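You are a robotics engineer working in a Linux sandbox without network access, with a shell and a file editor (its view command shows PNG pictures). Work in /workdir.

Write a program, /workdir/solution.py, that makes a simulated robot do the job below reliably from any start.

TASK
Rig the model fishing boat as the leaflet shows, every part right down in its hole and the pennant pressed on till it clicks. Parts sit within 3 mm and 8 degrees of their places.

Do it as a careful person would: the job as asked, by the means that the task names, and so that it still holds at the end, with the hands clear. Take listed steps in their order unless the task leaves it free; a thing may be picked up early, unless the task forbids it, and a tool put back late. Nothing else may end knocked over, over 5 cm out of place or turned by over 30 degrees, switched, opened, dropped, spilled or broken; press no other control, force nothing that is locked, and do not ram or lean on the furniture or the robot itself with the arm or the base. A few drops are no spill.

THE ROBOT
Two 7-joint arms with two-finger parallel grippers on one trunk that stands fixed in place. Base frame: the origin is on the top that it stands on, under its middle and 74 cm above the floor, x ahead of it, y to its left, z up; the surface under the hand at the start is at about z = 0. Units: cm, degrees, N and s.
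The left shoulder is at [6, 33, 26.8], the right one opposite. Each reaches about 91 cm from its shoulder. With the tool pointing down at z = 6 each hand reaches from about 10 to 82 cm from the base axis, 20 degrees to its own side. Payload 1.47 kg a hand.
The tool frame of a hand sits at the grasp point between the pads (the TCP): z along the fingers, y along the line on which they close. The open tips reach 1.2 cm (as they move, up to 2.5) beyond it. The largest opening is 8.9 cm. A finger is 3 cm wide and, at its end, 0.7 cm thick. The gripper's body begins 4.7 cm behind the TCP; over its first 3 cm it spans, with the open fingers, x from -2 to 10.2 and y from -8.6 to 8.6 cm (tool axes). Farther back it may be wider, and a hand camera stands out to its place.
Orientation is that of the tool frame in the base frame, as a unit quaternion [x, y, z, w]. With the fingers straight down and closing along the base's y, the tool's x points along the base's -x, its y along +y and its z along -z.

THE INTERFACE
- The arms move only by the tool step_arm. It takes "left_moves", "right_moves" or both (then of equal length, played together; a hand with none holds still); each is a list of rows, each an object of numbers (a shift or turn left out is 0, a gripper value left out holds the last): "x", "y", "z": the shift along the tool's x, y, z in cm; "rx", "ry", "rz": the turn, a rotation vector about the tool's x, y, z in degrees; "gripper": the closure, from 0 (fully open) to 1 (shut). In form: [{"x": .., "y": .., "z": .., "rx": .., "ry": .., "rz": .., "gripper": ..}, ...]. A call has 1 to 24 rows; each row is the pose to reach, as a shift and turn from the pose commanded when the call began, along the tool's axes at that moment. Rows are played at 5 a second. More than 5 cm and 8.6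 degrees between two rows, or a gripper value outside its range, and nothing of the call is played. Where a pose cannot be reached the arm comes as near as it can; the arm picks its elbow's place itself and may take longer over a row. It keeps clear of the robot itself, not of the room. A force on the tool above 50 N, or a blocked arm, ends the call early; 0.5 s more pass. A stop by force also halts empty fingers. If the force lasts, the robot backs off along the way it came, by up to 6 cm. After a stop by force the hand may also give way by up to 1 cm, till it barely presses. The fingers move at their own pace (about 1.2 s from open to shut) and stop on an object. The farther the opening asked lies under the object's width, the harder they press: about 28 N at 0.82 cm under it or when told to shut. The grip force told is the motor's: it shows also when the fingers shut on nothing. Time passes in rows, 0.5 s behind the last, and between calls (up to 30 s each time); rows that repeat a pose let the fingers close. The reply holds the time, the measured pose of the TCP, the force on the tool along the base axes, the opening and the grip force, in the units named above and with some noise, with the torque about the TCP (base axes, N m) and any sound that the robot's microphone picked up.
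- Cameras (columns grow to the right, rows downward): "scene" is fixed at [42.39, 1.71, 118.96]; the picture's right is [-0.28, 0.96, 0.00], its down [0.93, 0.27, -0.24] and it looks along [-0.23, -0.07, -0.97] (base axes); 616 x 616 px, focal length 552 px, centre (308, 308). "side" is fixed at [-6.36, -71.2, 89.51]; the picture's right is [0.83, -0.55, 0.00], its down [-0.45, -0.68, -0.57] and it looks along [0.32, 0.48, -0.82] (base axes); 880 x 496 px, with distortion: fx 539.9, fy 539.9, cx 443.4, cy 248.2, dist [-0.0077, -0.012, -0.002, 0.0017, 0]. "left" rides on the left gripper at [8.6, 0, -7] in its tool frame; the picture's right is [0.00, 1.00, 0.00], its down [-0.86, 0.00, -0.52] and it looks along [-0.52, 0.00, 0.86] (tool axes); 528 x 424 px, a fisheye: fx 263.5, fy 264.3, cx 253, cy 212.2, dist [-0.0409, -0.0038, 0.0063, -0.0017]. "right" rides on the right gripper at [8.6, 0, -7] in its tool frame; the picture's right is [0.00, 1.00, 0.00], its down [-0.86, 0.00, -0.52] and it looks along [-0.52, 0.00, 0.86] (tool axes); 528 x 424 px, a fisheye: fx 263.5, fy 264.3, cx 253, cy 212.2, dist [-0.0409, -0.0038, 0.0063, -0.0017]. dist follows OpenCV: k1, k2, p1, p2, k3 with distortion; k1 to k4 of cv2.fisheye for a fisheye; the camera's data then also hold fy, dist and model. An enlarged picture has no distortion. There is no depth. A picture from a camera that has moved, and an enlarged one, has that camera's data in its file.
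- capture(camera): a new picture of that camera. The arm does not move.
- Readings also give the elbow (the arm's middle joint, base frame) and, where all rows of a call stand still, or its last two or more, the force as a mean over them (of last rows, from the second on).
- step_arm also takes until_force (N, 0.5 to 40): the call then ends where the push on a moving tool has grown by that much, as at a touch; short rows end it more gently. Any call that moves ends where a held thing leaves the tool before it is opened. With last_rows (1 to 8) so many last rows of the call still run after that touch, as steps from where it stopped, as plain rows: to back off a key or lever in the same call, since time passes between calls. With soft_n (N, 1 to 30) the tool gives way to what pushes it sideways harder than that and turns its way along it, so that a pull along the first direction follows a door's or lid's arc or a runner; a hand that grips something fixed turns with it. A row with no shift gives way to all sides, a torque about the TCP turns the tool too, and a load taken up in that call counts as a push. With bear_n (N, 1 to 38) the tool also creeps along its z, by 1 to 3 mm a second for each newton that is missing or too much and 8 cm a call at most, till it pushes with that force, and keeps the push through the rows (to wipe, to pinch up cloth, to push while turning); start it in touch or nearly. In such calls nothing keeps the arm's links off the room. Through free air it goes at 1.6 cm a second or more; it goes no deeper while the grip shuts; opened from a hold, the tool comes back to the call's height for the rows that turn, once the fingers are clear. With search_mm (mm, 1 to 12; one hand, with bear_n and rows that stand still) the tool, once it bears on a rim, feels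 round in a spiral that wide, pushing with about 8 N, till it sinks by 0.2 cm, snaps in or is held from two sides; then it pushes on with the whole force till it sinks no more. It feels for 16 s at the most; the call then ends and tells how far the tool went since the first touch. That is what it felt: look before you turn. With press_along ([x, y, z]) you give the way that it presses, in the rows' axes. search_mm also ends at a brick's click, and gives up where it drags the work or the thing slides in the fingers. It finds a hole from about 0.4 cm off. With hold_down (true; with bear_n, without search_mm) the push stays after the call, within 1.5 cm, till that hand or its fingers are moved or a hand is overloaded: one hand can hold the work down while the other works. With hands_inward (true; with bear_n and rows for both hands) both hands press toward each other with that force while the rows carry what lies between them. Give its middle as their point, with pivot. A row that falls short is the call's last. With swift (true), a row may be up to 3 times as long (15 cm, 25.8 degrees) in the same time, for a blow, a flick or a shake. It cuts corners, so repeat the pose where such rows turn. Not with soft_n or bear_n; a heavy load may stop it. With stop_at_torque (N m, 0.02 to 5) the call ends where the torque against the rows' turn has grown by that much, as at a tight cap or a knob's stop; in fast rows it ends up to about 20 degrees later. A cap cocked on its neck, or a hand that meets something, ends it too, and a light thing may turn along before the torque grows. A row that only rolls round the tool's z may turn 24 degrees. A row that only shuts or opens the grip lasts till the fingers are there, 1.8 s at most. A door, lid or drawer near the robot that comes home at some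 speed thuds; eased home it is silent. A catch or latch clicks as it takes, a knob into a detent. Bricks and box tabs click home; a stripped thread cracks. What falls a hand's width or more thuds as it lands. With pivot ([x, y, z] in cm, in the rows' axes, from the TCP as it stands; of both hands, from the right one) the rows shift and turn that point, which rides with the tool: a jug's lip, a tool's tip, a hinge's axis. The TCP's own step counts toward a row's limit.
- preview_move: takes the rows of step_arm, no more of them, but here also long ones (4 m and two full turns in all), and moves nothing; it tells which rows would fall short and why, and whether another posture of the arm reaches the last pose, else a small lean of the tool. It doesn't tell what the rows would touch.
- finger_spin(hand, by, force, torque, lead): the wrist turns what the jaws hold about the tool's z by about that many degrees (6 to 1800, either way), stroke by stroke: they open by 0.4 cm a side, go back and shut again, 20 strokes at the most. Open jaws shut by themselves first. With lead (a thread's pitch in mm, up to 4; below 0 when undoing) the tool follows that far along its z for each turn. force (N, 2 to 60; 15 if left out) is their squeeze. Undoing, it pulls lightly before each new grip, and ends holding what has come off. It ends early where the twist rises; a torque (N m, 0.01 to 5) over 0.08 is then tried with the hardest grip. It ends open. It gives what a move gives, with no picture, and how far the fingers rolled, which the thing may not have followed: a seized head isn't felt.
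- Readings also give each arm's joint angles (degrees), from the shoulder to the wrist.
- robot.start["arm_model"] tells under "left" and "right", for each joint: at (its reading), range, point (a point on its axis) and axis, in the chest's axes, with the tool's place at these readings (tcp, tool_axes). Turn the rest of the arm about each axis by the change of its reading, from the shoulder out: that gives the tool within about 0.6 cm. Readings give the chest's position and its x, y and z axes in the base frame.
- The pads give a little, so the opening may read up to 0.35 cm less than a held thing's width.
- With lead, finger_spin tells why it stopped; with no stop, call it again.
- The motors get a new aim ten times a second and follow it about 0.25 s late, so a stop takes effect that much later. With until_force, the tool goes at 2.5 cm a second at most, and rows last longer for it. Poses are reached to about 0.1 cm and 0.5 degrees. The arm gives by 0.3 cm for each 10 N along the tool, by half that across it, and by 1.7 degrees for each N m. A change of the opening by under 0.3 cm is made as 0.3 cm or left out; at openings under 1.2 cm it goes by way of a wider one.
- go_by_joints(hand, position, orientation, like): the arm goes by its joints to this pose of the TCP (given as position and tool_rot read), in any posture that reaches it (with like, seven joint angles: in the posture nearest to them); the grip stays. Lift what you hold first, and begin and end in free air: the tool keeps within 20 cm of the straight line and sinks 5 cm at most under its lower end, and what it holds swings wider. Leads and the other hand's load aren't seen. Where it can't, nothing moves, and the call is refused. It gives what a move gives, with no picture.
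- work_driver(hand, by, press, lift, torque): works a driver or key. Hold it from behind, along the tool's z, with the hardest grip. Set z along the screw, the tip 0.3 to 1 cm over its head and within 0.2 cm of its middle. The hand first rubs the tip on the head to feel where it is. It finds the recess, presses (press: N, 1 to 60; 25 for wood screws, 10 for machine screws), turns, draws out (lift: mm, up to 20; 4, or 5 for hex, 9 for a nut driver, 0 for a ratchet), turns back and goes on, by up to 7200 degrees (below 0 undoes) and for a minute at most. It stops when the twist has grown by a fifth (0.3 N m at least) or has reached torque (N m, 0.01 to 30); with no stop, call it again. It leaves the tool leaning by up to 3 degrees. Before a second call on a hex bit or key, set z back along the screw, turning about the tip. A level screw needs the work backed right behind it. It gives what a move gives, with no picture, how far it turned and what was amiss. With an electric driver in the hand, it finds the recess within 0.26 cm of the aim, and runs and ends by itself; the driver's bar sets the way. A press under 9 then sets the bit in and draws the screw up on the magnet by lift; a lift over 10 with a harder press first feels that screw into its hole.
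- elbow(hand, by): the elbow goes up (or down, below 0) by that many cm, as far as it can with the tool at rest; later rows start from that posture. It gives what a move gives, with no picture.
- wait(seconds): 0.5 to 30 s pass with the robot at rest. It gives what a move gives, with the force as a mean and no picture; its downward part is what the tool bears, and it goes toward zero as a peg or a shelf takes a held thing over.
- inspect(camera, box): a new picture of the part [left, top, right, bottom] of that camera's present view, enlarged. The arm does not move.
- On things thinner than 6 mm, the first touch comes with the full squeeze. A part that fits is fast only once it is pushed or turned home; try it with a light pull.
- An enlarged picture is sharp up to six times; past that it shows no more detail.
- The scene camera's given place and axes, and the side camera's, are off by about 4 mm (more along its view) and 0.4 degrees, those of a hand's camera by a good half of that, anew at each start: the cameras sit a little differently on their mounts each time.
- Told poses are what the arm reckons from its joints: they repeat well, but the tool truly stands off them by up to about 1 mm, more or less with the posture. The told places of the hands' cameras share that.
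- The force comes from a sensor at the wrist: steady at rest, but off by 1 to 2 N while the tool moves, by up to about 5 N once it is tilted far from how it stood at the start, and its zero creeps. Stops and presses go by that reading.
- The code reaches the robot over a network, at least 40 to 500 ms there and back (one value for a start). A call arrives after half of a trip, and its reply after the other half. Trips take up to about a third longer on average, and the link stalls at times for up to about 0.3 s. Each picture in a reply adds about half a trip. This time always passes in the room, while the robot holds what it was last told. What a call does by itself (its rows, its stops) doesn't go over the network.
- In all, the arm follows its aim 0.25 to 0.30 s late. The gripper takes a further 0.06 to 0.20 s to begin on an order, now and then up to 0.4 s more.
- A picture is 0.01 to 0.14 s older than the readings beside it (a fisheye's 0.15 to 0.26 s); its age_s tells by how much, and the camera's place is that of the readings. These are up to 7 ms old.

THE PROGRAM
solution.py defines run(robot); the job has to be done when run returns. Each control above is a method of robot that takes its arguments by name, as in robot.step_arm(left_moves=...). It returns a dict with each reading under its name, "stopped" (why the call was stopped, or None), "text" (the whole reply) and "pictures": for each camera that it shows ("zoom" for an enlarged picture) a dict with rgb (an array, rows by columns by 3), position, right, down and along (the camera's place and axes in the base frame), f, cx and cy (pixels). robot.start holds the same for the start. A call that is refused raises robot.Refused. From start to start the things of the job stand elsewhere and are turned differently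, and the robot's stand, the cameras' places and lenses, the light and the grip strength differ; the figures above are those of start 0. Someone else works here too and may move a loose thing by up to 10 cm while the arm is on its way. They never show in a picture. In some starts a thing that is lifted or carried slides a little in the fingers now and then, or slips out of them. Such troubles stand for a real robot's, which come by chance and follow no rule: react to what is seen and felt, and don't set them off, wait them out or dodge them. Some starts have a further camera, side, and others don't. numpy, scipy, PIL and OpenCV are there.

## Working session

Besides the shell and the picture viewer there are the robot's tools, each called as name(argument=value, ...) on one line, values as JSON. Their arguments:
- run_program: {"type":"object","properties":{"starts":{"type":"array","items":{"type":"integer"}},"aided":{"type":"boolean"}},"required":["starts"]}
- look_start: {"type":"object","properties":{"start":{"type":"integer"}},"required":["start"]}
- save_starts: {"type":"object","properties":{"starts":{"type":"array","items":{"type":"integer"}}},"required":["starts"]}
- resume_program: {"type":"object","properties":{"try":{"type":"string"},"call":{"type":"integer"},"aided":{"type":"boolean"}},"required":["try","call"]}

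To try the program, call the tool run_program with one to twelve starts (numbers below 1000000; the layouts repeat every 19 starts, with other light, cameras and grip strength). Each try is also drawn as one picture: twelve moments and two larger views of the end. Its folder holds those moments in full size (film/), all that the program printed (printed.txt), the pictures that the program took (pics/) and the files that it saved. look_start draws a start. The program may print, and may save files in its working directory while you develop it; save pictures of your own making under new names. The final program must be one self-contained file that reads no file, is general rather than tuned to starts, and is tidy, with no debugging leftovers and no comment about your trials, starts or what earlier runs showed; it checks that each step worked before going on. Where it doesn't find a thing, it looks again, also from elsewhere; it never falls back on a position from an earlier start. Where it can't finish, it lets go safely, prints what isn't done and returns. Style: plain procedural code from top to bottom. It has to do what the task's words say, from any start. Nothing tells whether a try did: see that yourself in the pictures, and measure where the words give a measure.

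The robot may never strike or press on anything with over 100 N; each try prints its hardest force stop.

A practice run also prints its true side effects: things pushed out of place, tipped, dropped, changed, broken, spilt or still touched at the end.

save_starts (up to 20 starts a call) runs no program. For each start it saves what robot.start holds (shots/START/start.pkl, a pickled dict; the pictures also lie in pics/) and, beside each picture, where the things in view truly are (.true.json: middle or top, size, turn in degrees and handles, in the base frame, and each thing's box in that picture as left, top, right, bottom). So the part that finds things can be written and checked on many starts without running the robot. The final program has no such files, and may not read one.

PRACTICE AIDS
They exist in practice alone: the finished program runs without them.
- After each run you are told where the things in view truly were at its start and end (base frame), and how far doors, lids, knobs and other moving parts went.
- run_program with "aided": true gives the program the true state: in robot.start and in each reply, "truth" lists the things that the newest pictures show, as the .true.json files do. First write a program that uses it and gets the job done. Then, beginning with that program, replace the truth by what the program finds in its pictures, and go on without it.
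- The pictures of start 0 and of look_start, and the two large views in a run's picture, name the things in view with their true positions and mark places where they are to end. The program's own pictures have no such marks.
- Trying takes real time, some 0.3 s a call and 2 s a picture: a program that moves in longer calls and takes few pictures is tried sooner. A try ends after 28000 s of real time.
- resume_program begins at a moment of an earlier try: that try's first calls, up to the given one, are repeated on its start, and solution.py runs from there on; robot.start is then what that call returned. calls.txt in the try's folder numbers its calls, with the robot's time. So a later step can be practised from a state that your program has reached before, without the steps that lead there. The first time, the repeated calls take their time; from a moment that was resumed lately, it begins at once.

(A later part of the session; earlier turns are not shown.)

```bash
cd /workdir && cat src/e_vision.py src/f_finding.py
```

```text
# ---------------------------------------------------------------- matching shapes to pictures

EDGE_DIRECTIONS = 8
TINT = np.array([[1, -1, 0], [0, -1, 1], [1 / 3, 1 / 3, 1 / 3]], np.float32)
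# Mean and spread of log(red / green), log(blue / green) and log(brightness / that of the table).
COLOURS = {
    "table": ((-0.11, -0.23, 0.0), (0.045, 0.05, 0.25)), "green": ((-0.23, -0.36, -0.18), (0.08, 0.06, 0.25)),
    "wood": ((0.3, -0.46, 0.22), (0.055, 0.07, 0.18)), "brown": ((0.41, -0.48, 0.0), (0.07, 0.09, 0.22)),
    "dark": ((0.38, -0.34, -0.45), (0.07, 0.12, 0.32)), "black": ((0.08, -0.14, -0.7), (0.11, 0.11, 0.32)),
    "white": ((0.09, -0.15, 0.45), (0.08, 0.08, 0.28)), "red": ((0.72, -0.3, -0.25), (0.11, 0.12, 0.25)),
    "juice": ((0.68, -0.52, -0.6), (0.18, 0.16, 0.25)), "yellow": ((0.35, -0.85, -0.1), (0.1, 0.17, 0.3)),
    "blue": ((-0.05, 0.42, -0.15), (0.13, 0.2, 0.3))}


def read_picture(hand, shot):
    """Prepare an enlarged picture: its true camera pose, its edges and what stands in its way."""
    told = Rotation.from_matrix(np.column_stack([shot["right"], shot["down"], shot["along"]])).as_matrix()
    arm = now[hand]
    arm["tool"] = tool = pose(shot["position"], told) @ inverse(CAMERA)
    smooth = cv2.GaussianBlur(shot["rgb"].astype(np.float32), (0, 0), 1.0)
    slopes = np.array([cv2.Sobel(smooth, -1, 1, 0), cv2.Sobel(smooth, -1, 0, 1)]) / 8
    grain = np.percentile(np.sqrt((slopes[:, ::4, ::4] ** 2).sum((0, 3))), 35)
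    finger = pose((0, arm["width"] / 2, tip_reach(arm["width"])))
    gripper = {"finger 1": tool @ finger, "finger 2": tool @ pose(axes=turn(EZ, 180)) @ finger, "palm": tool}
    return dict(smooth=smooth, slopes=slopes, faint=max(1.5, 2.5 * grain), f=shot["f"],
                centre=np.array([shot["cx"], shot["cy"]]) - 0.5, size=np.array(smooth.shape[1::-1]),
                camera=tool @ arm["camera"], tool=tool, gripper=gripper, hand=hand, distances=[])


def snap(hand, points, least=3.0):
    """An enlarged picture from the hand's camera that shows these points, and at least that many cm."""
    lens = now["robot"].start["pictures"][hand]
    seen = apply(inverse(now[hand]["tool"] @ now[hand]["camera"]), np.atleast_2d(points))
    seen = np.vstack([seen, seen.mean(0) + box(least, least, 0)])
    matrix = np.array([[lens["f"], 0, lens["cx"]], [0, lens["fy"], lens["cy"]], [0, 0, 1]])
    flat = seen[None, :, :2] / seen[None, :, 2:].clip(1)
    pixels = cv2.fisheye.distortPoints(flat, matrix, np.array(lens["dist"]))[0].clip((70, 20), (440, 370))
    middle, half = (pixels.min(0) + pixels.max(0)) / 2, (np.ptp(pixels, axis=0) / 2 + 8).clip(36, 125)
    frame = np.r_[middle - half, middle + half].clip(0).astype(int).tolist()
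    return read_picture(hand, now["robot"].inspect(camera=hand, box=frame)["pictures"]["zoom"])


def project(picture, points):
    seen = apply(inverse(picture["camera"]), points)
    return seen[..., :2] / seen[..., 2:].clip(0.5) * picture["f"] + picture["centre"]


def sight(picture, pixels):
    """The directions in which the camera sees these pixels."""
    flat = (pixels - picture["centre"]) / picture["f"]
    return flat @ picture["camera"][:3, :2].T + picture["camera"][:3, 2]


def in_frame(picture, pixels, border=4):
    return ((pixels > border) & (pixels < picture["size"] - 1 - border)).all(-1)


def screens(picture, *but):
    """The poses of all that is known to stand in the picture, but for the things named."""
    things = {**places, **picture["gripper"]}
    for hand in HANDS:
        if now[hand]["holds"]:
            tool = picture["tool"] if hand == picture["hand"] else now[hand]["tool"]
            things[now[hand]["holds"]] = tool @ now[hand]["hold"]
    return {name: T for name, T in things.items() if name not in but}


def first_hits(picture, things, targets):
    """For the line of sight to each target: the share of it at which it meets a thing, and that colour."""
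    eye = picture["camera"][:3, 3]
    rays = unit(targets - eye)
    shares, colours = np.full(len(targets), np.inf), np.full(len(targets), "table", "U8")
    for name, T in things.items():
        body, back = SHAPES[kind(name)], inverse(T)
        middle = apply(T, body["middle"]) - eye
        near = np.flatnonzero(middle @ middle - (rays @ middle) ** 2 < body["radius"] ** 2)
        if len(near):
            hits = ray_hits(body, apply(back, eye), apply(back, targets[near]))
            nearer = hits.min(1) < shares[near]
            shares[near[nearer]] = hits.min(1)[nearer]
            colours[near[nearer]] = body["colours"][hits.argmin(1)[nearer]]
    return shares, colours


def view_of(picture, name, *with_it):
    """The picture made ready for matching one thing against all else that is known."""
    return dict(picture, body=SHAPES[kind(name)], screens=screens(picture, name, *with_it))


def colour_gains(view):
    """For each colour, at half size: how much better it explains each pixel than the known things do."""
    if "gains" not in view:
        tints = np.log(view["smooth"][::2, ::2] + 8) @ TINT.T
        rows, columns = np.mgrid[2:view["size"][1]:6, 2:view["size"][0]:6]
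        ends = view["camera"][:3, 3] + 50 * sight(view, np.column_stack([columns.ravel(), rows.ravel()]))
        expected = first_hits(view, view["screens"], ends)[1].reshape(rows.shape)
        casts = np.vstack([tints[1::3, 1::3][expected == colour] - mean for colour, (mean, _) in COLOURS.items()])
        casts = np.vstack([casts[abs(casts[:, :2]).max(1) < 0.14], [(0, 0, 4.7)] * 50])
        tints -= np.median(casts, axis=0)
        odds = {colour: -0.25 * (((tints - np.float32(mean)) / np.float32(spread)) ** 2).sum(2)
                for colour, (mean, spread) in COLOURS.items()}
        best = np.max(list(odds.values()), axis=0).clip(-3)
        likeness = {colour: np.exp(odd - best) for colour, odd in odds.items()}
        explained = np.zeros_like(best)
        for colour in np.unique(expected):
            around = cv2.dilate(np.float32(expected == colour), np.ones((3, 3)))
            explained = np.maximum(explained, cv2.resize(around, best.shape[::-1]) * likeness.get(colour, 1))
        view["gains"] = {colour: like - explained for colour, like in likeness.items()}
    return view["gains"]


def edge_distances(view):
    """For each direction of an edge's normal: the distance from each pixel to the nearest such edge."""
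    if not view["distances"]:
        gx, gy = view["slopes"]
        edges = cv2.Canny(np.int16(gx * 16), np.int16(gy * 16), view["faint"] * 10, view["faint"] * 20,
                          L2gradient=True) > 0
        doubled = np.arctan2((2 * gx * gy).sum(2), (gx * gx - gy * gy).sum(2))
        for direction in np.arange(EDGE_DIRECTIONS) * 2 * np.pi / EDGE_DIRECTIONS:
            others = np.ones(edges.shape, np.uint8)
            others[edges] = np.cos(doubled[edges] - direction) < 0.76
            view["distances"].append(cv2.distanceTransform(others, cv2.DIST_L2, 3).clip(0, 1000))
    return view["distances"]


def outline(view, T, count=300):
    """Points of the body at which the picture should show an edge, and the edge's normal there."""
    body, eye = view["body"], apply(inverse(T), view["camera"][:3, 3])
    ends = body["corners"][body["ends"]]
    facing = np.einsum("ekj,ej->ek", body["normals"], eye - ends[:, 0])
    edges = np.flatnonzero((facing[:, 0] * facing[:, 1] < 0) & (body["colours"][body["owner"]] != "any"))
    lengths = np.linalg.norm(unit(ends[edges, 1] - eye) - unit(ends[edges, 0] - eye), axis=1) * view["f"]
    stations = np.arange(0.5, lengths.sum(), 1.5)
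    on = np.searchsorted(np.cumsum(lengths), stations)
    share = ((np.cumsum(lengths)[on] - stations) / lengths[on])[:, None]
    edges = edges[on]
    points = ends[edges, 0] * share + ends[edges, 1] * (1 - share)
    shown = np.flatnonzero(in_frame(view, project(view, apply(T, points))))
    shown = shown[::len(shown) // count + 1]
    points, edges = points[shown], edges[shown]
    outward = unit(np.cross(ends[edges, 1] - ends[edges, 0], points - eye))
    outward *= np.sign((outward * body["normals"][edges].sum(1)).sum(1))[:, None]
    pixel = outward * np.linalg.norm(points - eye, axis=1, keepdims=True) / view["f"]
    own = body["owner"][edges]
    within, beside = ray_hits(body, eye, points - 0.6 * pixel), ray_hits(body, eye, points + 1.5 * pixel)
    keep = np.isfinite(within.min(1)) & (within.argmin(1) == own) & (beside.min(1) > 0.97)
    keep &= np.isinf(beside.min(1)) | (body["colours"][beside.argmin(1)] != body["colours"][own])
    hidden = first_hits(view, view["screens"], apply(T, np.vstack([points - 2 * pixel, points + 3 * pixel])))[0]
    keep &= hidden.reshape(2, -1).min(0) > 1 - 0.3 / np.linalg.norm(points - eye, axis=1)
    return points[keep], unit((outward[keep] @ T[:3, :3].T @ view["camera"][:3, :3])[:, :2])


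def visible_dots(view, T, count=400):
    """Points of the body's surface that the picture should show, their colours and their shares of its view."""
    body, eye = view["body"], apply(inverse(T), view["camera"][:3, 3])
    dots, colours = body["dots"][:count], body["colours"][body["dot_owner"][:count]]
    facing = (body["dot_normals"][:count] * unit(eye - dots)).sum(1)
    keep = (facing > 0.15) & (colours != "any")
    keep[keep] = ray_hits(body, eye, dots[keep]).min(1) > 0.9999
    whole = facing[keep].sum()
    keep &= in_frame(view, project(view, apply(T, dots)))
    keep[keep] = first_hits(view, view["screens"], apply(T, dots[keep]))[0] > 0.99
    return dots[keep], colours[keep], facing[keep] / max(whole, 1e-9)


def rate(view, T, poses, slack):
    """How well edges and colours in the view suit each of these poses near T, within the slack (cm)."""
    def values(image, points, shrink):
        pixels = project(view, points @ poses[:, :3, :3].transpose(0, 2, 1) + poses[:, None, :3, 3])
        return cv2.remap(image, np.float32(pixels / shrink), None, cv2.INTER_LINEAR, borderMode=cv2.BORDER_REPLICATE)

    scale = view["f"] / np.linalg.norm(apply(T, view["body"]["middle"]) - view["camera"][:3, 3])
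    scores = np.zeros(len(poses))
    points, normals = outline(view, T, 200)
    directions = np.round(np.arctan2(normals[:, 1], normals[:, 0]) / np.pi * EDGE_DIRECTIONS) % EDGE_DIRECTIONS
    counts = np.bincount(directions.astype(int), minlength=EDGE_DIRECTIONS)
    for direction in np.flatnonzero(counts):
        apart = values(edge_distances(view)[direction], points[directions == direction], 1)
        near = 1 / (1 + (apart / np.hypot(1.2, slack * scale)) ** 2)
        scores += near.mean(1) * counts[direction] ** 0.7 / ((counts ** 0.7).sum() + 5)
    dots, colours, shares = visible_dots(view, T)
    for colour in np.unique(colours):
        scores += 0.5 * values(colour_gains(view)[colour], dots[colours == colour], 2) @ shares[colours == colour]
    return scores


def nearest_edges(picture, pixels, normals, reach):
    """Along each normal, the offset (pixels) to the likeliest edge and how clear that edge is."""
    offsets = np.arange(-reach - 1, reach + 2.0)
    grid = (pixels[:, None] + normals[:, None] * offsets[:, None]).astype(np.float32)
    gx, gy = (cv2.remap(slope, grid, None, cv2.INTER_LINEAR) for slope in picture["slopes"])
    nx, ny = normals.T[:, :, None, None]
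    across, along = np.linalg.norm(gx * nx + gy * ny, axis=2), np.linalg.norm(gx * ny - gy * nx, axis=2)
    before, here, after = across[:, :-2], across[:, 1:-1], across[:, 2:]
    clear = ((here - 2 * along[:, 1:-1]).clip(0) / picture["faint"]) ** 2
    clear = clear / (clear + 1) * (here > before) * (here >= after)
    best = np.arange(len(pixels)), (clear * here ** 0.25 * np.exp(-(offsets[1:-1] / reach) ** 2)).argmax(1)
    fraction = (before - after)[best] / (2 * (before - 2 * here + after)[best] - 1e-9)
    return offsets[1:-1][best[1]] + fraction.clip(-1, 1), clear[best]


def refine(views, T, frame, play, change=np.zeros(6), reaches=(8, 5, 3, 2)):
    """Pull the outline onto the edges in all the views.

    The play is the expected error of T along and about the frame's axes, the change a first guess at it.
    Gives the pose, and the share of the outline that then lies on an edge.
    """
    inner = inverse(frame) @ T
    T, support = frame @ twist(change * play) @ inner, 0.0
    for reach in reaches:
        rows = []
        for view in views:
            points, normals = outline(view, T)
            if len(points) < 10:
                continue
            points = apply(T, points)
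            offsets, clear = nearest_edges(view, project(view, points), normals, reach)
            seen = apply(inverse(view["camera"]), points)
            scale = view["f"] / seen[:, 2]
            pull = np.column_stack([normals, -(normals * seen[:, :2]).sum(1) / seen[:, 2]]) * scale[:, None]
            pull = pull @ view["camera"][:3, :3].T @ frame[:3, :3]
            rates = np.hstack([pull, np.cross(apply(inverse(frame), points), pull)]) * play
            rows.append(np.column_stack([rates, offsets, clear, np.hypot(1.5, 0.04 * scale)]))
        if not rows:
            return T, 0.0
        rows = np.vstack(rows)
        rates, (offsets, clear, noise) = rows[:, :6], rows[:, 6:].T
        update = np.zeros(6)
        for _ in range(5):
            misses = offsets - rates @ update
            weights = clear / noise ** 2 / (1 + (misses / np.maximum(reach / 3, noise / 2)) ** 2)
            update = np.linalg.solve(rates.T * weights @ rates + np.eye(6), rates.T * weights @ offsets - change)
        change = change + update
        T = frame @ twist(change * play) @ inner
        support = np.mean(clear * (abs(misses) < noise))
    return T, support


def fit(views, T, frame, play):
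    """The pose near T that suits the views best, and its support; frame and play as for refine."""
    chance, play = np.random.default_rng(0), np.asarray(play)
    inner = inverse(frame) @ T
    extent = max(play[:3].max(), play[3:].max() * views[0]["body"]["radius"])
    best = np.zeros((1, 6))
    for spread in (1.3, 0.3, 0.1):
        changes = np.vstack([best, best[chance.integers(len(best), size=1200)] + spread * chance.normal(size=(1200, 6))])
        moves = np.tile(np.eye(4), (len(changes), 1, 1))
        moves[:, :3, 3] = changes[:, :3] * play[:3]
        moves[:, :3, :3] = Rotation.from_rotvec(changes[:, 3:] * play[3:]).as_matrix()
        poses = frame @ moves @ inner
        scores = np.mean([rate(view, poses[0], poses, 0.25 * spread * extent) for view in views], axis=0)
        order = np.argsort(0.002 * (changes ** 2).sum(1) - scores)
        best = changes[order[:12]]
    results = [refine(views, T, frame, play, change) for change in (np.zeros(6), best[0])]
    return results[int(results[1][1] > results[0][1] + 0.01)]


def likely_spots(view):
    """Spots (strength, pixel) at which the colours of the view's thing gather unexplained."""
    body, gains = view["body"], colour_gains(view)
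    blur = 0.07 * np.sqrt(body["area"]) * view["f"] / view["camera"][2, 3]
    colours, counts = np.unique(body["colours"][body["dot_owner"]], return_counts=True)
    shrink = max(1, int(blur / 2))
    heat = 0
    for colour, share in zip(colours, counts / counts.sum()):
        if colour != "any":
            gain = cv2.resize(gains[colour].clip(0), None, fx=1 / shrink, fy=1 / shrink, interpolation=cv2.INTER_AREA)
            inner, outer = (ndimage.gaussian_filter(gain, wide * blur / shrink, mode="constant") for wide in (1, 3))
            telling = 0.1 if colour in ("white", "black") else 1
            heat = heat + np.sqrt(telling * share * (inner - outer).clip(0))
    rows, columns = np.nonzero(heat == ndimage.maximum_filter(heat, int(4 * blur / shrink) | 1).clip(0.05))
    return zip(heat[rows, columns], np.column_stack([columns, rows]) * 2 * shrink + shrink - 1)


def best_rests(view, name, pixel, level):
    """The best matches (score, pose) of the thing resting at that level about that pixel."""
    body, eye, ray = view["body"], view["camera"][:3, 3], sight(view, pixel)
    pitch = 0.12 + 0.05 * body["radius"]
    shifts = np.zeros((121, 4, 4))
    shifts[:, :2, 3] = np.mgrid[-5:6, -5:6].reshape(2, -1).T * pitch
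    matches = []
    for rest in rest_poses(name):
        repeats = len(same_turns(name, 12)) if abs(rest[2, 2]) > 0.99 else 1
        for yaw in range(0, 360 // repeats, 12):
            T = pose(level * EZ, turn(EZ, yaw)) @ rest
            facing = (-body["dot_normals"][:400] @ T[:3, :3].T @ ray).clip(0)
            seen = apply(T, facing @ body["dots"][:400] / facing.sum())
            T = shifted(T, eye + ray * (seen[2] - eye[2]) / ray[2] - seen)
            scores = rate(view, T, T + shifts, pitch)
            matches.append((scores.max(), T + shifts[scores.argmax()]))
    results = []
    for _, T in sorted(matches, key=lambda match: -match[0])[:5]:
        frame = pose(apply(T, body["middle"]))
        reach = int(np.clip(1.5 * pitch * view["f"] / eye[2], 3, 16))
        T = refine([view], T, frame, (pitch, pitch, 0.05, 0.002, 0.002, 0.15), reaches=(reach, reach, 3, 2))[0]
        results.append((rate(view, T, T[None], 0.05)[0], T))
    return results


def search(name, pictures, allowed, spots):
    """Matches (score, pose) of the thing at rest at the likeliest spots that are allowed, the best first."""
    seeds = []
    for picture in pictures:
        view, eye = view_of(picture, name), picture["camera"][:3, 3]
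        for heat, pixel in likely_spots(view):
            ray = sight(view, pixel)
            on_table = eye - ray * eye[2] / min(ray[2], -1e-3)
            if allowed(on_table):
                seeds.append((heat, view, pixel, on_table))
    matches = []
    for _, view, pixel, on_table in sorted(seeds, key=lambda seed: -seed[0])[:spots]:
        matches += best_rests(view, name, pixel, 0.0)
        for top in TOPS if name in SEATS else ():
            if np.isfinite(first_hits(view, {top: places[top]}, on_table[None])[0][0]):
                matches += best_rests(view, name, pixel, places[top][2, 3])
    apart, middle = [], SHAPES[kind(name)]["middle"]
    for score, T in sorted(matches, key=lambda match: -match[0]):
        if all(np.linalg.norm(apply(T, middle) - apply(known, middle)) > 4 for _, known in apart):
            apart.append((score, T))
    return apart


# ---------------------------------------------------------------- finding things

SURE = 0.55    # the share of a thing's outline that must lie on edges for it to count as seen


def middle_of(name, T=None):
    return apply(places[name] if T is None else T, SHAPES[kind(name)]["middle"])


def corners_of(name, T=None):
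    return apply(places[name] if T is None else T, SHAPES[kind(name)]["corners"])


def look_from(eyes, target, hands=HANDS):
    """Bring a hand's camera to the handiest of these points, facing the target; gives that hand."""
    room, choices = room_without(), []
    for hand in hands:
        postures = []
        for eye in eyes:
            along = unit(np.subtract(target, eye))
            across = unit(np.cross(along, EX))
            for roll in range(0, 360, 30):
                axes = np.column_stack([np.cross(across, along), across, along]) @ turn(EZ, roll) @ turn(EY, 16)
                postures.append(postures_for(hand, pose(eye - axes @ CAMERA[:3, 3], axes)))
        postures = np.vstack(postures)
        costs = strain(postures) + abs(postures - now[hand]["posture"]).mean(1) / 200
        best = np.argsort(costs)[:300]
        if len(best):
            gaps = free_gaps(hand, postures[best], tool_balls(hand), room, standing_arm(OTHER[hand], PARKED))
            choices += [(costs[i], hand, postures[i]) for i in best[gaps > 3.5][:1]]
    if not choices:
        raise Trouble("no camera can be brought there")
    _, hand, posture = min(choices, key=lambda choice: choice[0])
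    go(hand, posture)
    return hand


def calibrate(hand):
    """Find how the hand's camera truly sits from where it shows the fingers."""
    views = []
    for width, sides in ((2.0, (0,)), (WIDEST, (-5, 5))):
        set_opening(hand, width)
        for side in sides:
            picture = snap(hand, apply(now[hand]["tool"], (0.3, side, tip_reach(width) - 1.8)), 4.4)
            solids = [(colour, apply(inverse(picture["tool"]) @ T, points))
                      for name, T in picture["gripper"].items() for colour, points in SHAPES[kind(name)]["solids"]]
            views.append(dict(picture, camera=CAMERA, body=shape(*solids), screens={}))
    play = (0.25, 0.25, 0.5, 0.004, 0.004, 0.004)
    results = [refine(views, np.eye(4), CAMERA, play, np.r_[0, 0, depth, 0, 0, 0], (60, 40, 25, 15, 8, 5, 3))
               for depth in (-1.5, 0, 1.5)]
    T, support = max(results, key=lambda result: result[1])
    if support > SURE:
        now[hand]["camera"] = inverse(T) @ CAMERA


def overview(ahead=32.0):
    """Pictures from above along the whole work area."""
    pictures = []
    for hand, sides in (("right", (-15, -45)), ("left", (45, 15, 75))):
        for side in sides:
            look_from([np.array([ahead, side, 55.0])], (32, side, 0), [hand])
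            if now[hand]["camera"] is CAMERA and not now[hand]["holds"]:
                calibrate(hand)
            pictures.append(snap(hand, (32, side, 0), 57))
    return pictures


def find_leaflet(pictures):
    """The pose of the front edge of the large white board that stands behind the hull, or None."""
    grid = np.mgrid[30:80:0.5, -80:110:0.5, 0:1].transpose(1, 2, 3, 0)[:, :, 0]
    whiteness = np.full(grid.shape[:2], np.nan)
    for picture in pictures:
        white = cv2.morphologyEx(colour_gains(view_of(picture, "leaflet"))["white"], cv2.MORPH_CLOSE, np.ones((9, 9)))
        seen = cv2.remap(white, np.float32(project(picture, grid) / 2), None, cv2.INTER_NEAREST, borderValue=np.nan)
        whiteness = np.fmin(whiteness, seen)
    labels, count = ndimage.label(ndimage.binary_opening(whiteness > 0.3, iterations=2))
    results, views = [], [view_of(picture, "leaflet") for picture in pictures]
    for label in range(1, count + 1):
        points = grid[labels == label]
        rim = points[ConvexHull(points[:, :2]).vertices]
        for a, b in zip(rim, np.roll(rim, 1, axis=0)):
            if b[1] - a[1] > max(8, abs(b[0] - a[0])):
                edge = pose(a, np.column_stack([np.cross(unit(b - a), EZ), unit(b - a), EZ]))
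                local = apply(inverse(edge), points)
                front = local[local[:, 0] < 2, 1]
                if 34 < np.ptp(front) < 50:
                    edge = edge @ pose((0, (front.min() + front.max()) / 2, 0))
                    results.append(refine(views, edge, edge, (1, 2, 0.01, 0.001, 0.001, 0.05), reaches=(14, 8, 4, 3)))
    boards = [T for T, support in results if support > 0.3]
    return min(boards, key=lambda T: abs(T[1, 3] - places["hull"][1, 3]), default=None)


def on_table(point):
    return 0 < point[0] < 62


def in_work_area(point):
    """Whether a loose part may lie there: this side of the bottles and not behind the leaflet."""
    if "leaflet" in places:
        behind, aside, _ = apply(inverse(places["leaflet"]), point)
        if behind > 3 and abs(aside) < 21:
            return False
    return -5 < point[0] < 75 and ("clutter" not in places or point[1] > places["clutter"][1, 3] - 8)


def find_large(name, pictures):
    """Find the hull or a rack; gives the pictures, with any more that it took."""
    for ahead in (22.0, 42.0, None):
        matches = search(name, pictures, on_table, 12)
        if matches and matches[0][0] > 1.0:
            places[name] = matches[0][1]
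            return pictures
        if ahead:
            pictures = overview(ahead)
    raise Trouble(f"the {name.replace('_', ' ')} is nowhere to be seen")


def match_at(name, pictures, T):
    """How well the thing suits the best of the pictures at about that pose."""
    poses = np.array([shifted(T, shift) for shift in np.mgrid[-0.3:0.31:0.3, -0.3:0.31:0.3, 0:1].reshape(3, -1).T])
    return max((rate(view_of(picture, name), T, poses, 0.15).max() for picture in pictures
                if in_frame(picture, project(picture, middle_of(name, T)))), default=0)


def take_stock(pictures):
    """Note where everything on the table stands."""
    places.update({"post": pose(), **{"foot " + hand: pose(now[hand]["shoulder"] * (1, 1, 0)) for hand in HANDS}})
    for name in TOPS:
        pictures = find_large(name, pictures)
    on_rack = {name: slot for name, (rack, slot) in SLOTS.items() if rack == "sail_rack"}
    places["sail_rack"] = max((places["sail_rack"] @ pose(axes=turn(EZ, angle)) for angle in (0, 180)),
                              key=lambda T: sum(match_at(name, pictures, T @ on_rack[name]) for name in on_rack))
    places.update({name: places[rack] @ slot for name, (rack, slot) in SLOTS.items() if name not in FITTINGS})
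    leaflet = find_leaflet(pictures)
    if leaflet is not None:
        places["leaflet"] = leaflet
    bottles = [T for score, T in search("bottle", pictures, on_table, 14) if score > 0.72]
    places.update({f"bottle {number}": T for number, T in enumerate(bottles)})
    if bottles:
        places["clutter"] = pose(np.median(bottles, axis=0)[:3, 3])
    for name in FITTINGS:
        rack, slot = SLOTS[name]
        matches = [(match_at(name, pictures, places[rack] @ slot), places[rack] @ slot)]
        places[name] = max(matches + search(name, pictures, in_work_area, 4), key=lambda match: match[0])[1]
    now["floor"] = 0.0


def open_views(name, target, distance):
    """Points at that distance from which a thing at the target is in plain sight, slantwise from above."""
    others = {other: T for other, T in places.items() if other != name}
    eyes = target + distance * lathe([(0.4, 0.92)], sides=8)
    marks = target + box(3, 3, (0, 1))
    hidden = np.array([np.mean(first_hits(dict(camera=pose(eye)), others, marks)[0] < 0.98) for eye in eyes])
    return eyes[hidden <= np.sort(hidden)[2]]


def confirm(name, target):
    """Look closely for a part about the target; tells whether it is there."""
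    radius = SHAPES[kind(name)]["radius"]
    eyes = open_views(name, target, 30 + radius)
    hand = look_from(eyes, target)
    picture = snap(hand, target, 22 + 2 * radius)
    for _, T in search(name, [picture], in_work_area, 2):
        middle = middle_of(name, T)
        view = view_of(snap(hand, middle, 2.6 * radius), name)
        level = min((0, *(places[top][2, 3] for top in TOPS)), key=lambda z: abs(z - corners_of(name, T)[:, 2].min()))
        score, T = max(best_rests(view, name, project(view, middle), level), key=lambda match: match[0])
        if score > 0.85:
            places[name] = T
            return True
    return False


def locate(name):
    """Find a part anew: first where it was seen last, then all over the table."""
    if name in places and confirm(name, middle_of(name)):
        return
    places.pop(name, None)
    for ahead in (32.0, 22.0, 42.0):
        for _, T in search(name, overview(ahead), in_work_area, 8)[:3]:
            if confirm(name, middle_of(name, T)):
                return
    raise Trouble(f"the {name} is nowhere to be seen")
```

```bash
cd /workdir && cat src/g_planning.py dev.py t.py two.sh mon.py
```

```text
# ---------------------------------------------------------------- choosing grips

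# How far the tips pass the grip point, and how far that point lies off the middle of the pads.
BITES = np.array([(depth, aside) for depth in (1.7, 1.1, 0.75, 0.45, 0.25) for aside in (0, -0.5, 0.5, -1, 1)])
BITE_COSTS = 0.35 / BITES[:, 0] + 0.5 * BITES[:, 1] ** 2 - 0.2
RELEASE = 0.9    # how much wider than the part the fingers open to let go


def hand_gaps(room, poses, balls, enough):
    """For each pose of the tool, the least gap between these balls of it and the room."""
    centres = balls[:, :3] @ poses[:, :3, :3].transpose(0, 2, 1) + poses[:, None, :3, 3]
    return room_gaps(room, centres, balls[:, 3], enough)


@functools.cache
def room_of(name):
    """The part alone, as something to keep off."""
    return dict(tree=cKDTree(SHAPES[kind(name)]["crust"]), floor=-np.inf)


def grip_families(name):
    """Each way (cost, point, axes, width) to turn the tool for a grip, in the part's frame."""
    for point, headings, width, cost in GRIPS[kind(name)]:
        for angle in headings:
            for lean in range(-165, 181, 15):
                yield cost, point, turn(EZ, angle - 90) @ turn(EY, 180 + lean), width


def bite_poses(point, axes, width):
    return np.array([pose(point + axes @ (aside, 0, depth - tip_reach(width)), axes) for depth, aside in BITES])


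def lean_cost(axes, steepest):
    """How unwelcome it is to lean the tool so; the camera may look down at most that far from upright."""
    lean = np.degrees(np.arccos(np.clip(-axes[2, 2], -1, 1)))
    slant = np.degrees(np.arccos(np.clip(axes[2] @ (0.6, 0, -0.8), -1, 1)))
    return np.inf if lean > 95 or slant > steepest else (lean / 65) ** 2 + 0.5 * (slant / steepest) ** 2


def leg(T, direction, gaps_at, wanted):
    """Tool poses from T in that direction, until gaps_at tells of the gap wanted or of the best there is."""
    poses = np.array([shifted(T, direction * distance) for distance in np.arange(1.5, 26, 1.5)])
    gaps = gaps_at(poses)
    return poses[:max(3, 1 + np.argmax(gaps >= min(wanted, gaps.max())))]


def station(hand, name, T, hold, opening, room):
    """How the arm stands with the part at T, backs off empty and rises loaded; None if it cannot."""
    tool = T @ inverse(hold)
    rough, other_arm = rough_hand(opening), standing_arm(OTHER[hand], PARKED)

    def arm_costs(postures):
        centres, radii = arm_balls(hand, postures, rough)
        links = slice(FOREARM.start, len(LINK_BALLS))
        gaps = np.minimum(room_gaps(room, centres[:, links], radii[links]), robot_gaps(hand, centres, radii, other_arm))
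        return np.where(gaps > 1.2, strain(postures) + 0.1 * (4.5 - gaps).clip(0) ** 2, np.inf)

    postures = postures_for(hand, tool)
    costs = arm_costs(postures) if len(postures) else np.array([np.inf])
    if np.isinf(costs.min()):
        return None
    back = leg(tool, -tool[:3, 2], lambda poses: np.minimum(
        hand_gaps(room, poses, rough, 2.5), hand_gaps(room_of(name), inverse(T) @ poses, rough, 2.5)), 2.5)
    up = leg(tool, EZ, lambda poses: hand_gaps(room, poses, np.vstack([rough, load_balls(name, hold)]), 4), 4)
    if hand_gaps(room, np.vstack([back, up]), fine_hand(opening), 0.3).min() < 0.15:
        return None
    for choice in np.argsort(costs)[:min(8, np.isfinite(costs).sum())]:
        ways = follow(hand, postures[choice], back), follow(hand, postures[choice], up)
        if ways[0] is not None and ways[1] is not None:
            cost = max(costs[choice], arm_costs(np.vstack(ways)).max())
            if np.isfinite(cost):
                return dict(cost=cost, part=T, back=np.linalg.norm(back[-1, :3, 3] - tool[:3, 3]),
                            back_posture=ways[0][-1], up=up[-1, 2, 3] - tool[2, 3], up_posture=ways[1][-1])
    return None


def plan_carry(name, start, goals, patience=25):
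    """The best hand, grip and postures that take the part from the start to one of the goals, or None."""
    room = room_without(name)
    families = list(grip_families(name))
    ends = [start, *goals]
    leans = np.array([[lean_cost(T[:3, :3] @ axes, 55 if end else 72) for end, T in enumerate(ends)]
                      for _, _, axes, _ in families])
    floors = np.array([family[0] for family in families])[:, None] + leans[:, :1] + leans[:, 1:]

    @functools.cache
    def bite_costs(family, end, slack):
        _, point, axes, width = families[family]
        poses = bite_poses(point, axes, width)
        if end is None:
            gaps = [hand_gaps(room_of(name), poses, fine_hand(width + extra), 0.1) for extra in (0, slack)]
            return np.where(np.min(gaps, axis=0) > -0.03, BITE_COSTS + 0.6 / slack - 0.3, np.inf)
        gaps = hand_gaps(room, ends[end] @ poses, fine_hand(width + slack), 0.3)
        return np.where(gaps > 0.1, 2 * (0.3 - gaps), np.inf)

    @functools.cache
    def stand(hand, family, bite, end, slack):
        _, point, axes, width = families[family]
        return station(hand, name, ends[end], inverse(bite_poses(point, axes, width)[bite]), width + slack, room)

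    best = dict(cost=np.inf)
    for family, goal in zip(*np.unravel_index(np.argsort(floors, axis=None), floors.shape)):
        if floors[family, goal] + 0.5 >= best["cost"] or patience <= 0:
            break
        slacks = (1.8, 0.9)
        costs = np.array([bite_costs(family, None, slack) + bite_costs(family, 0, slack) for slack in slacks])
        if np.isfinite(costs.min()):
            costs += floors[family, goal] + bite_costs(family, goal + 1, RELEASE)
        if costs.min() + 0.3 >= best["cost"]:
            continue
        wide, bite = np.unravel_index(costs.argmin(), costs.shape)
        patience -= np.isfinite(best["cost"])
        for hand in HANDS:
            pick = stand(hand, family, bite, 0, slacks[wide])
            put = pick and stand(hand, family, bite, goal + 1, RELEASE)
            if put and costs.min() + pick["cost"] + put["cost"] < best["cost"]:
                _, point, axes, width = families[family]
                best = dict(cost=costs.min() + pick["cost"] + put["cost"], hand=hand, pick=pick, put=put, point=point,
                            hold=inverse(bite_poses(point, axes, width)[bite]), width=width, slack=slacks[wide])
    return best if np.isfinite(best["cost"]) else None


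import os,glob,pickle,time,json
os.environ['OMP_NUM_THREADS']='1'
def source(): return ''.join(open(f).read() for f in sorted(glob.glob('/workdir/src/*.py')))
open('/workdir/x/all.py','w').write(source())
exec(compile(source(),'/workdir/x/all.py','exec'))
np.set_printoptions(precision=2,suppress=True,linewidth=200)
from mon import mon
from sv import log
from tr import things
NAMES={'model boat hull':'hull','red mainsail':'mainsail','white jib':'jib','yellow mizzen sail':'mizzen','fishing pole':'pole','deckhouse':'deckhouse','hatch cover':'hatch','windlass':'windlass','little cask':'cask','rudder':'rudder','tiller':'tiller','blue pennant':'pennant'}
class Fake:
    class Refused(Exception):pass
    def __init__(s,l): s.start=pickle.load(open(f'/workdir/shots/{l}/start.pkl','rb'))
def truth(l):
    o={}
    for t in things(l):
        n=NAMES.get(t['name'])
        if n and n!='pole' and t['tilt']<10:
            R=turn(EZ,t['yaw']);o[n]=pose(t['centre']-R@SHAPES[n]['middle'],R)
    o['hull'][2,3]=8
    o['sail_rack']=o['rudder']@inverse(SLOTS['rudder'][1]);o['fittings_rack']=o['tiller']@inverse(SLOTS['tiller'][1])
    for r in('sail_rack','fittings_rack'):o[r][2,3]=2.4
    for n,(r,T) in SLOTS.items():
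        if n not in FITTINGS:o[n]=o[r]@T
    return o
def pic(e):
    now[e['hand']]['width']=e['width'];p=read_picture(e['hand'],e['pic']);p['rgb']=e['pic']['rgb'];p['tag']=e['tag'];return p
def draw(p,items,crop=False,bodies=None):
    im=cv2.resize(p['rgb'],None,fx=2,fy=2,interpolation=cv2.INTER_CUBIC);us=[]
    for n,T in items.items():
        b=bodies[n] if bodies else SHAPES[kind(n)]
        for u in project(p,apply(T,outline(dict(p,body=b,screens={} if bodies else screens(p,n)),T)[0])):
            cv2.circle(im,tuple(np.round(u*2+.5).astype(int).tolist()),1,(0,255,255),-1);us.append(u*2)
    if crop and len(us):
        us=np.array(us);c=(us.min(0)+us.max(0))/2;r=min(528,int(np.ptp(us,axis=0).max()/2+25));c=np.clip(c,r,1056-r).astype(int)
        im=im[c[1]-r:c[1]+r,c[0]-r:c[0]+r]
    return im
def pair(w):
    F=pose((0,w/2,tip_reach(w)));return shape(*[(c,apply(T,p)) for T in(F,pose(axes=turn(EZ,180))@F) for c,p in SHAPES['finger']['solids']],*SHAPES['palm']['solids'])
def cal(L):
    for h in HANDS:
        E=[e for e in L if e['tag']=='cal' and e['hand']==h];P=[pic(e) for e in E];T0=P[0]['tool']
        B=[pair(e['width']) for e in E]
        for p in P:p['camera']=T0@CAMERA
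        T,s=refine([dict(p,body=b,screens={}) for p,b in zip(P,B)],T0,T0@CAMERA,np.array([.25,.25,.5,.004,.004,.004]),reaches=(60,40,25,15,8,5,3))
        now[h]['camera']=inverse(T)@T0@CAMERA
    return [draw(p,{'f':T},bodies={'f':b}) for p,b in zip(P,B)]
from dev import *
import sys
def err(n,T,G):
    m=SHAPES[kind(n)]['middle'];return np.linalg.norm(apply(T,m)-apply(G,m)),min(turn_angle(inverse(G@S)@T) for S in same_turns(n,5))
for l in eval(sys.argv[1]):
    begin(Fake(l));L=log(l);tr=truth(l);cal(L);t0=time.time()
    P=[pic(e) for e in L if e['tag']=='survey']
    try:take_stock(P)
    except Exception as e: print(l,repr(e),list(places));continue
    lf=[t for t in things(l) if t['name']=='leaflet']
    print(l,[(n,np.round(err(n,places[n],G),1)) for n,G in tr.items() if err(n,places[n],G)[0]>.7 or err(n,places[n],G)[1]>6],sum('bottle' in n for n in places),'leaflet' in places and (apply(places['leaflet'],(9.65,0,0))[:2]-(lf[0]['centre'][:2] if lf else 0)),f'{time.time()-t0:.0f}s',flush=True)
    pickle.dump(dict(places),open(f'x/places{l}.pkl','wb'))
python3 $1 "range(0,19,2)" > v/o1.txt 2>&1 & python3 $1 "range(1,19,2)" > v/o2.txt 2>&1; wait; cat v/o1.txt v/o2.txt
import sys,glob
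from PIL import Image,ImageDraw
def mon(files,cols,out='v/a.png',size=528,label=True):
    rows=(len(files)+cols-1)//cols
    W=Image.new('RGB',(size*cols,size*rows))
    for i,f in enumerate(files):
        im=Image.open(f).convert('RGB') if isinstance(f,str) else Image.fromarray(f)
        s=size/max(im.size);im=im.resize((int(im.size[0]*s),int(im.size[1]*s)),Image.LANCZOS)
        if label and isinstance(f,str):ImageDraw.Draw(im).text((3,3),f.split('/')[-1][:-4],fill=(255,255,0))
        W.paste(im,(size*(i%cols),size*(i//cols)))
    W.save(out)
if __name__=='__main__':
    mon(sys.argv[3:],int(sys.argv[1]),size=int(sys.argv[2]))
```

```bash
cd /workdir && cat tr.py sv.py lg.py; cat x/collect.py | head -150; ls runs; ls runs/010_start30
```

```text
import json,glob,pickle
def things(s):
    out={}
    for f in sorted(glob.glob(f'shots/{s}/pics/*.true.json')):
        d=json.load(open(f))
        for t in d['things']:
            out[(t['name'],tuple(t['centre']))]=t
    return [out[k] for k in sorted(out)]
if __name__=='__main__':
  for s in range(20):
    st=pickle.load(open(f'shots/{s}/start.pkl','rb'))
    print('==',s,st['left_position'],st['right_position'],st['chest position'],st['pictures']['scene']['position'],st['pictures']['scene']['f'],list(st['pictures']))
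    for t in things(s):
        if s<3 or t['name'] in('model boat hull',): print('  ',t['name'],t['centre'],t['size'],t['yaw'],t['tilt'],t['foot_top_z'],{k:v for k,v in t.items() if k not in('name','centre','size','yaw','tilt','foot_top_z','box')})
    print('    ',sorted(set(t['name'] for t in things(s))))
import glob,pickle
def log(l): return pickle.load(open([f for f in glob.glob(f'runs/0*_start{l+19}/log.pkl') if f[5:8] in('008','009','010')][0],'rb'))
import pickle,sys
from mon import mon
import cv2
def load(r): return pickle.load(open(f'runs/{r}/log.pkl','rb'))
if __name__=='__main__':
    L=load(sys.argv[1]);ims=[]
    for i in eval(sys.argv[4]):
        im=L[i]['pic']['rgb'].copy()
        if len(sys.argv)>5: im=im[::-1,::-1].copy()
        cv2.putText(im,f"{i} {L[i]['tag']}",(4,18),0,.6,(255,255,0),2);ims.append(im)
    mon(ims,int(sys.argv[2]),size=int(sys.argv[3]))
import pickle,time
LOG=[]
def kind(n): return n
def snap(hand,target,zoom,tag):
    lens=now['robot'].start['pictures'][hand]
    q=apply(inverse(now[hand]['tool']@CAMERA),target)
    u,v=cv2.fisheye.distortPoints((q[:2]/q[2]).reshape(1,1,2),np.array([[lens['f'],0,lens['cx']],[0,lens['fy'],lens['cy']],[0,0,1]]),np.array(lens['dist'])).ravel()
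    w=264/zoom
    b=[int(max(0,u-w)),int(max(0,v-w*.8)),int(min(528,u+w)),int(min(424,v+w*.8))]
    p=now['robot'].inspect(camera=hand,box=b)['pictures']['zoom']
    LOG.append(dict(tag=tag,hand=hand,pic=p,width=now[hand]['width'],box=b,q={h:now[h]['posture'] for h in HANDS}))
def best(hand,T,room):
    P=postures_for(hand,T);g=free_gaps(hand,P,tool_balls(hand),room,standing_arm(OTHER[hand]))
    return P[np.argmin(strain(P)+np.maximum(0,4-g))]
def go(hand,q,room):
    t=time.time();c=len(now['refusals']);travel(hand,q,room);print(hand,np.round(q),np.round(now[hand]['posture']-q,1),now['refusals'][c:],round(time.time()-t,1))
def run(robot):
    begin(robot)
    hull=[t['centre'] for t in robot.start['truth'] if True]
    lay=max(LAY,key=lambda l:sum(any(np.allclose(c,t[1],atol=.3) for t in l) for c in hull))
    for h in HANDS:
        T=now[h]['tool'];move(h,shifted(T,(0,0,max(0,40-T[2,3]))),4)
    room=room_without(floor=27)
    for h,ys in(('right',(-45,-15)),('left',(75,45,15))):
        go(OTHER[h],PARKED,room)
        for y in ys:
            az=np.degrees(np.arctan2(y-now[h]['shoulder'][1],26))
            R=turn(EZ,az)@turn(EY,-16)@np.diag([1.,-1,-1]);eye=np.array([32,y,55.])
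            go(h,best(h,pose(eye-R@CAMERA[:3,3],R),room),room)
            snap(h,(32,y,0),2,'survey')
            for n,c in lay:
                if abs(c[1]-y)<=15 or (y==-45 and c[1]<-45) or (y==75 and c[1]>75):
                    if n in('deckhouse','hatch cover','little cask','windlass','tiller','blue pennant'): snap(h,c,6,n)
            if abs(y)==15:
                for sg in(-1,1): snap(h,apply(now[h]['tool'],(0.3,sg*5,-.5)),4,'cal')
                set_opening(h,2.0)
                snap(h,apply(now[h]['tool'],(0,0,.5)),4,'cal')
                set_opening(h,8.87)
    pickle.dump(LOG,open('log.pkl','wb'));print('\n'*3000)
002_start1
003_start1
004_start15
005_start15
006_start15
007_start15
008_start19
008_start20
009_start21
009_start22
009_start23
009_start24
009_start25
009_start26
009_start27
009_start28
009_start29
010_start30
010_start31
010_start32
010_start33
010_start34
010_start35
010_start36
010_start37
calls.txt
film
film.png
log.pkl
pics
printed.txt
solution.py
```

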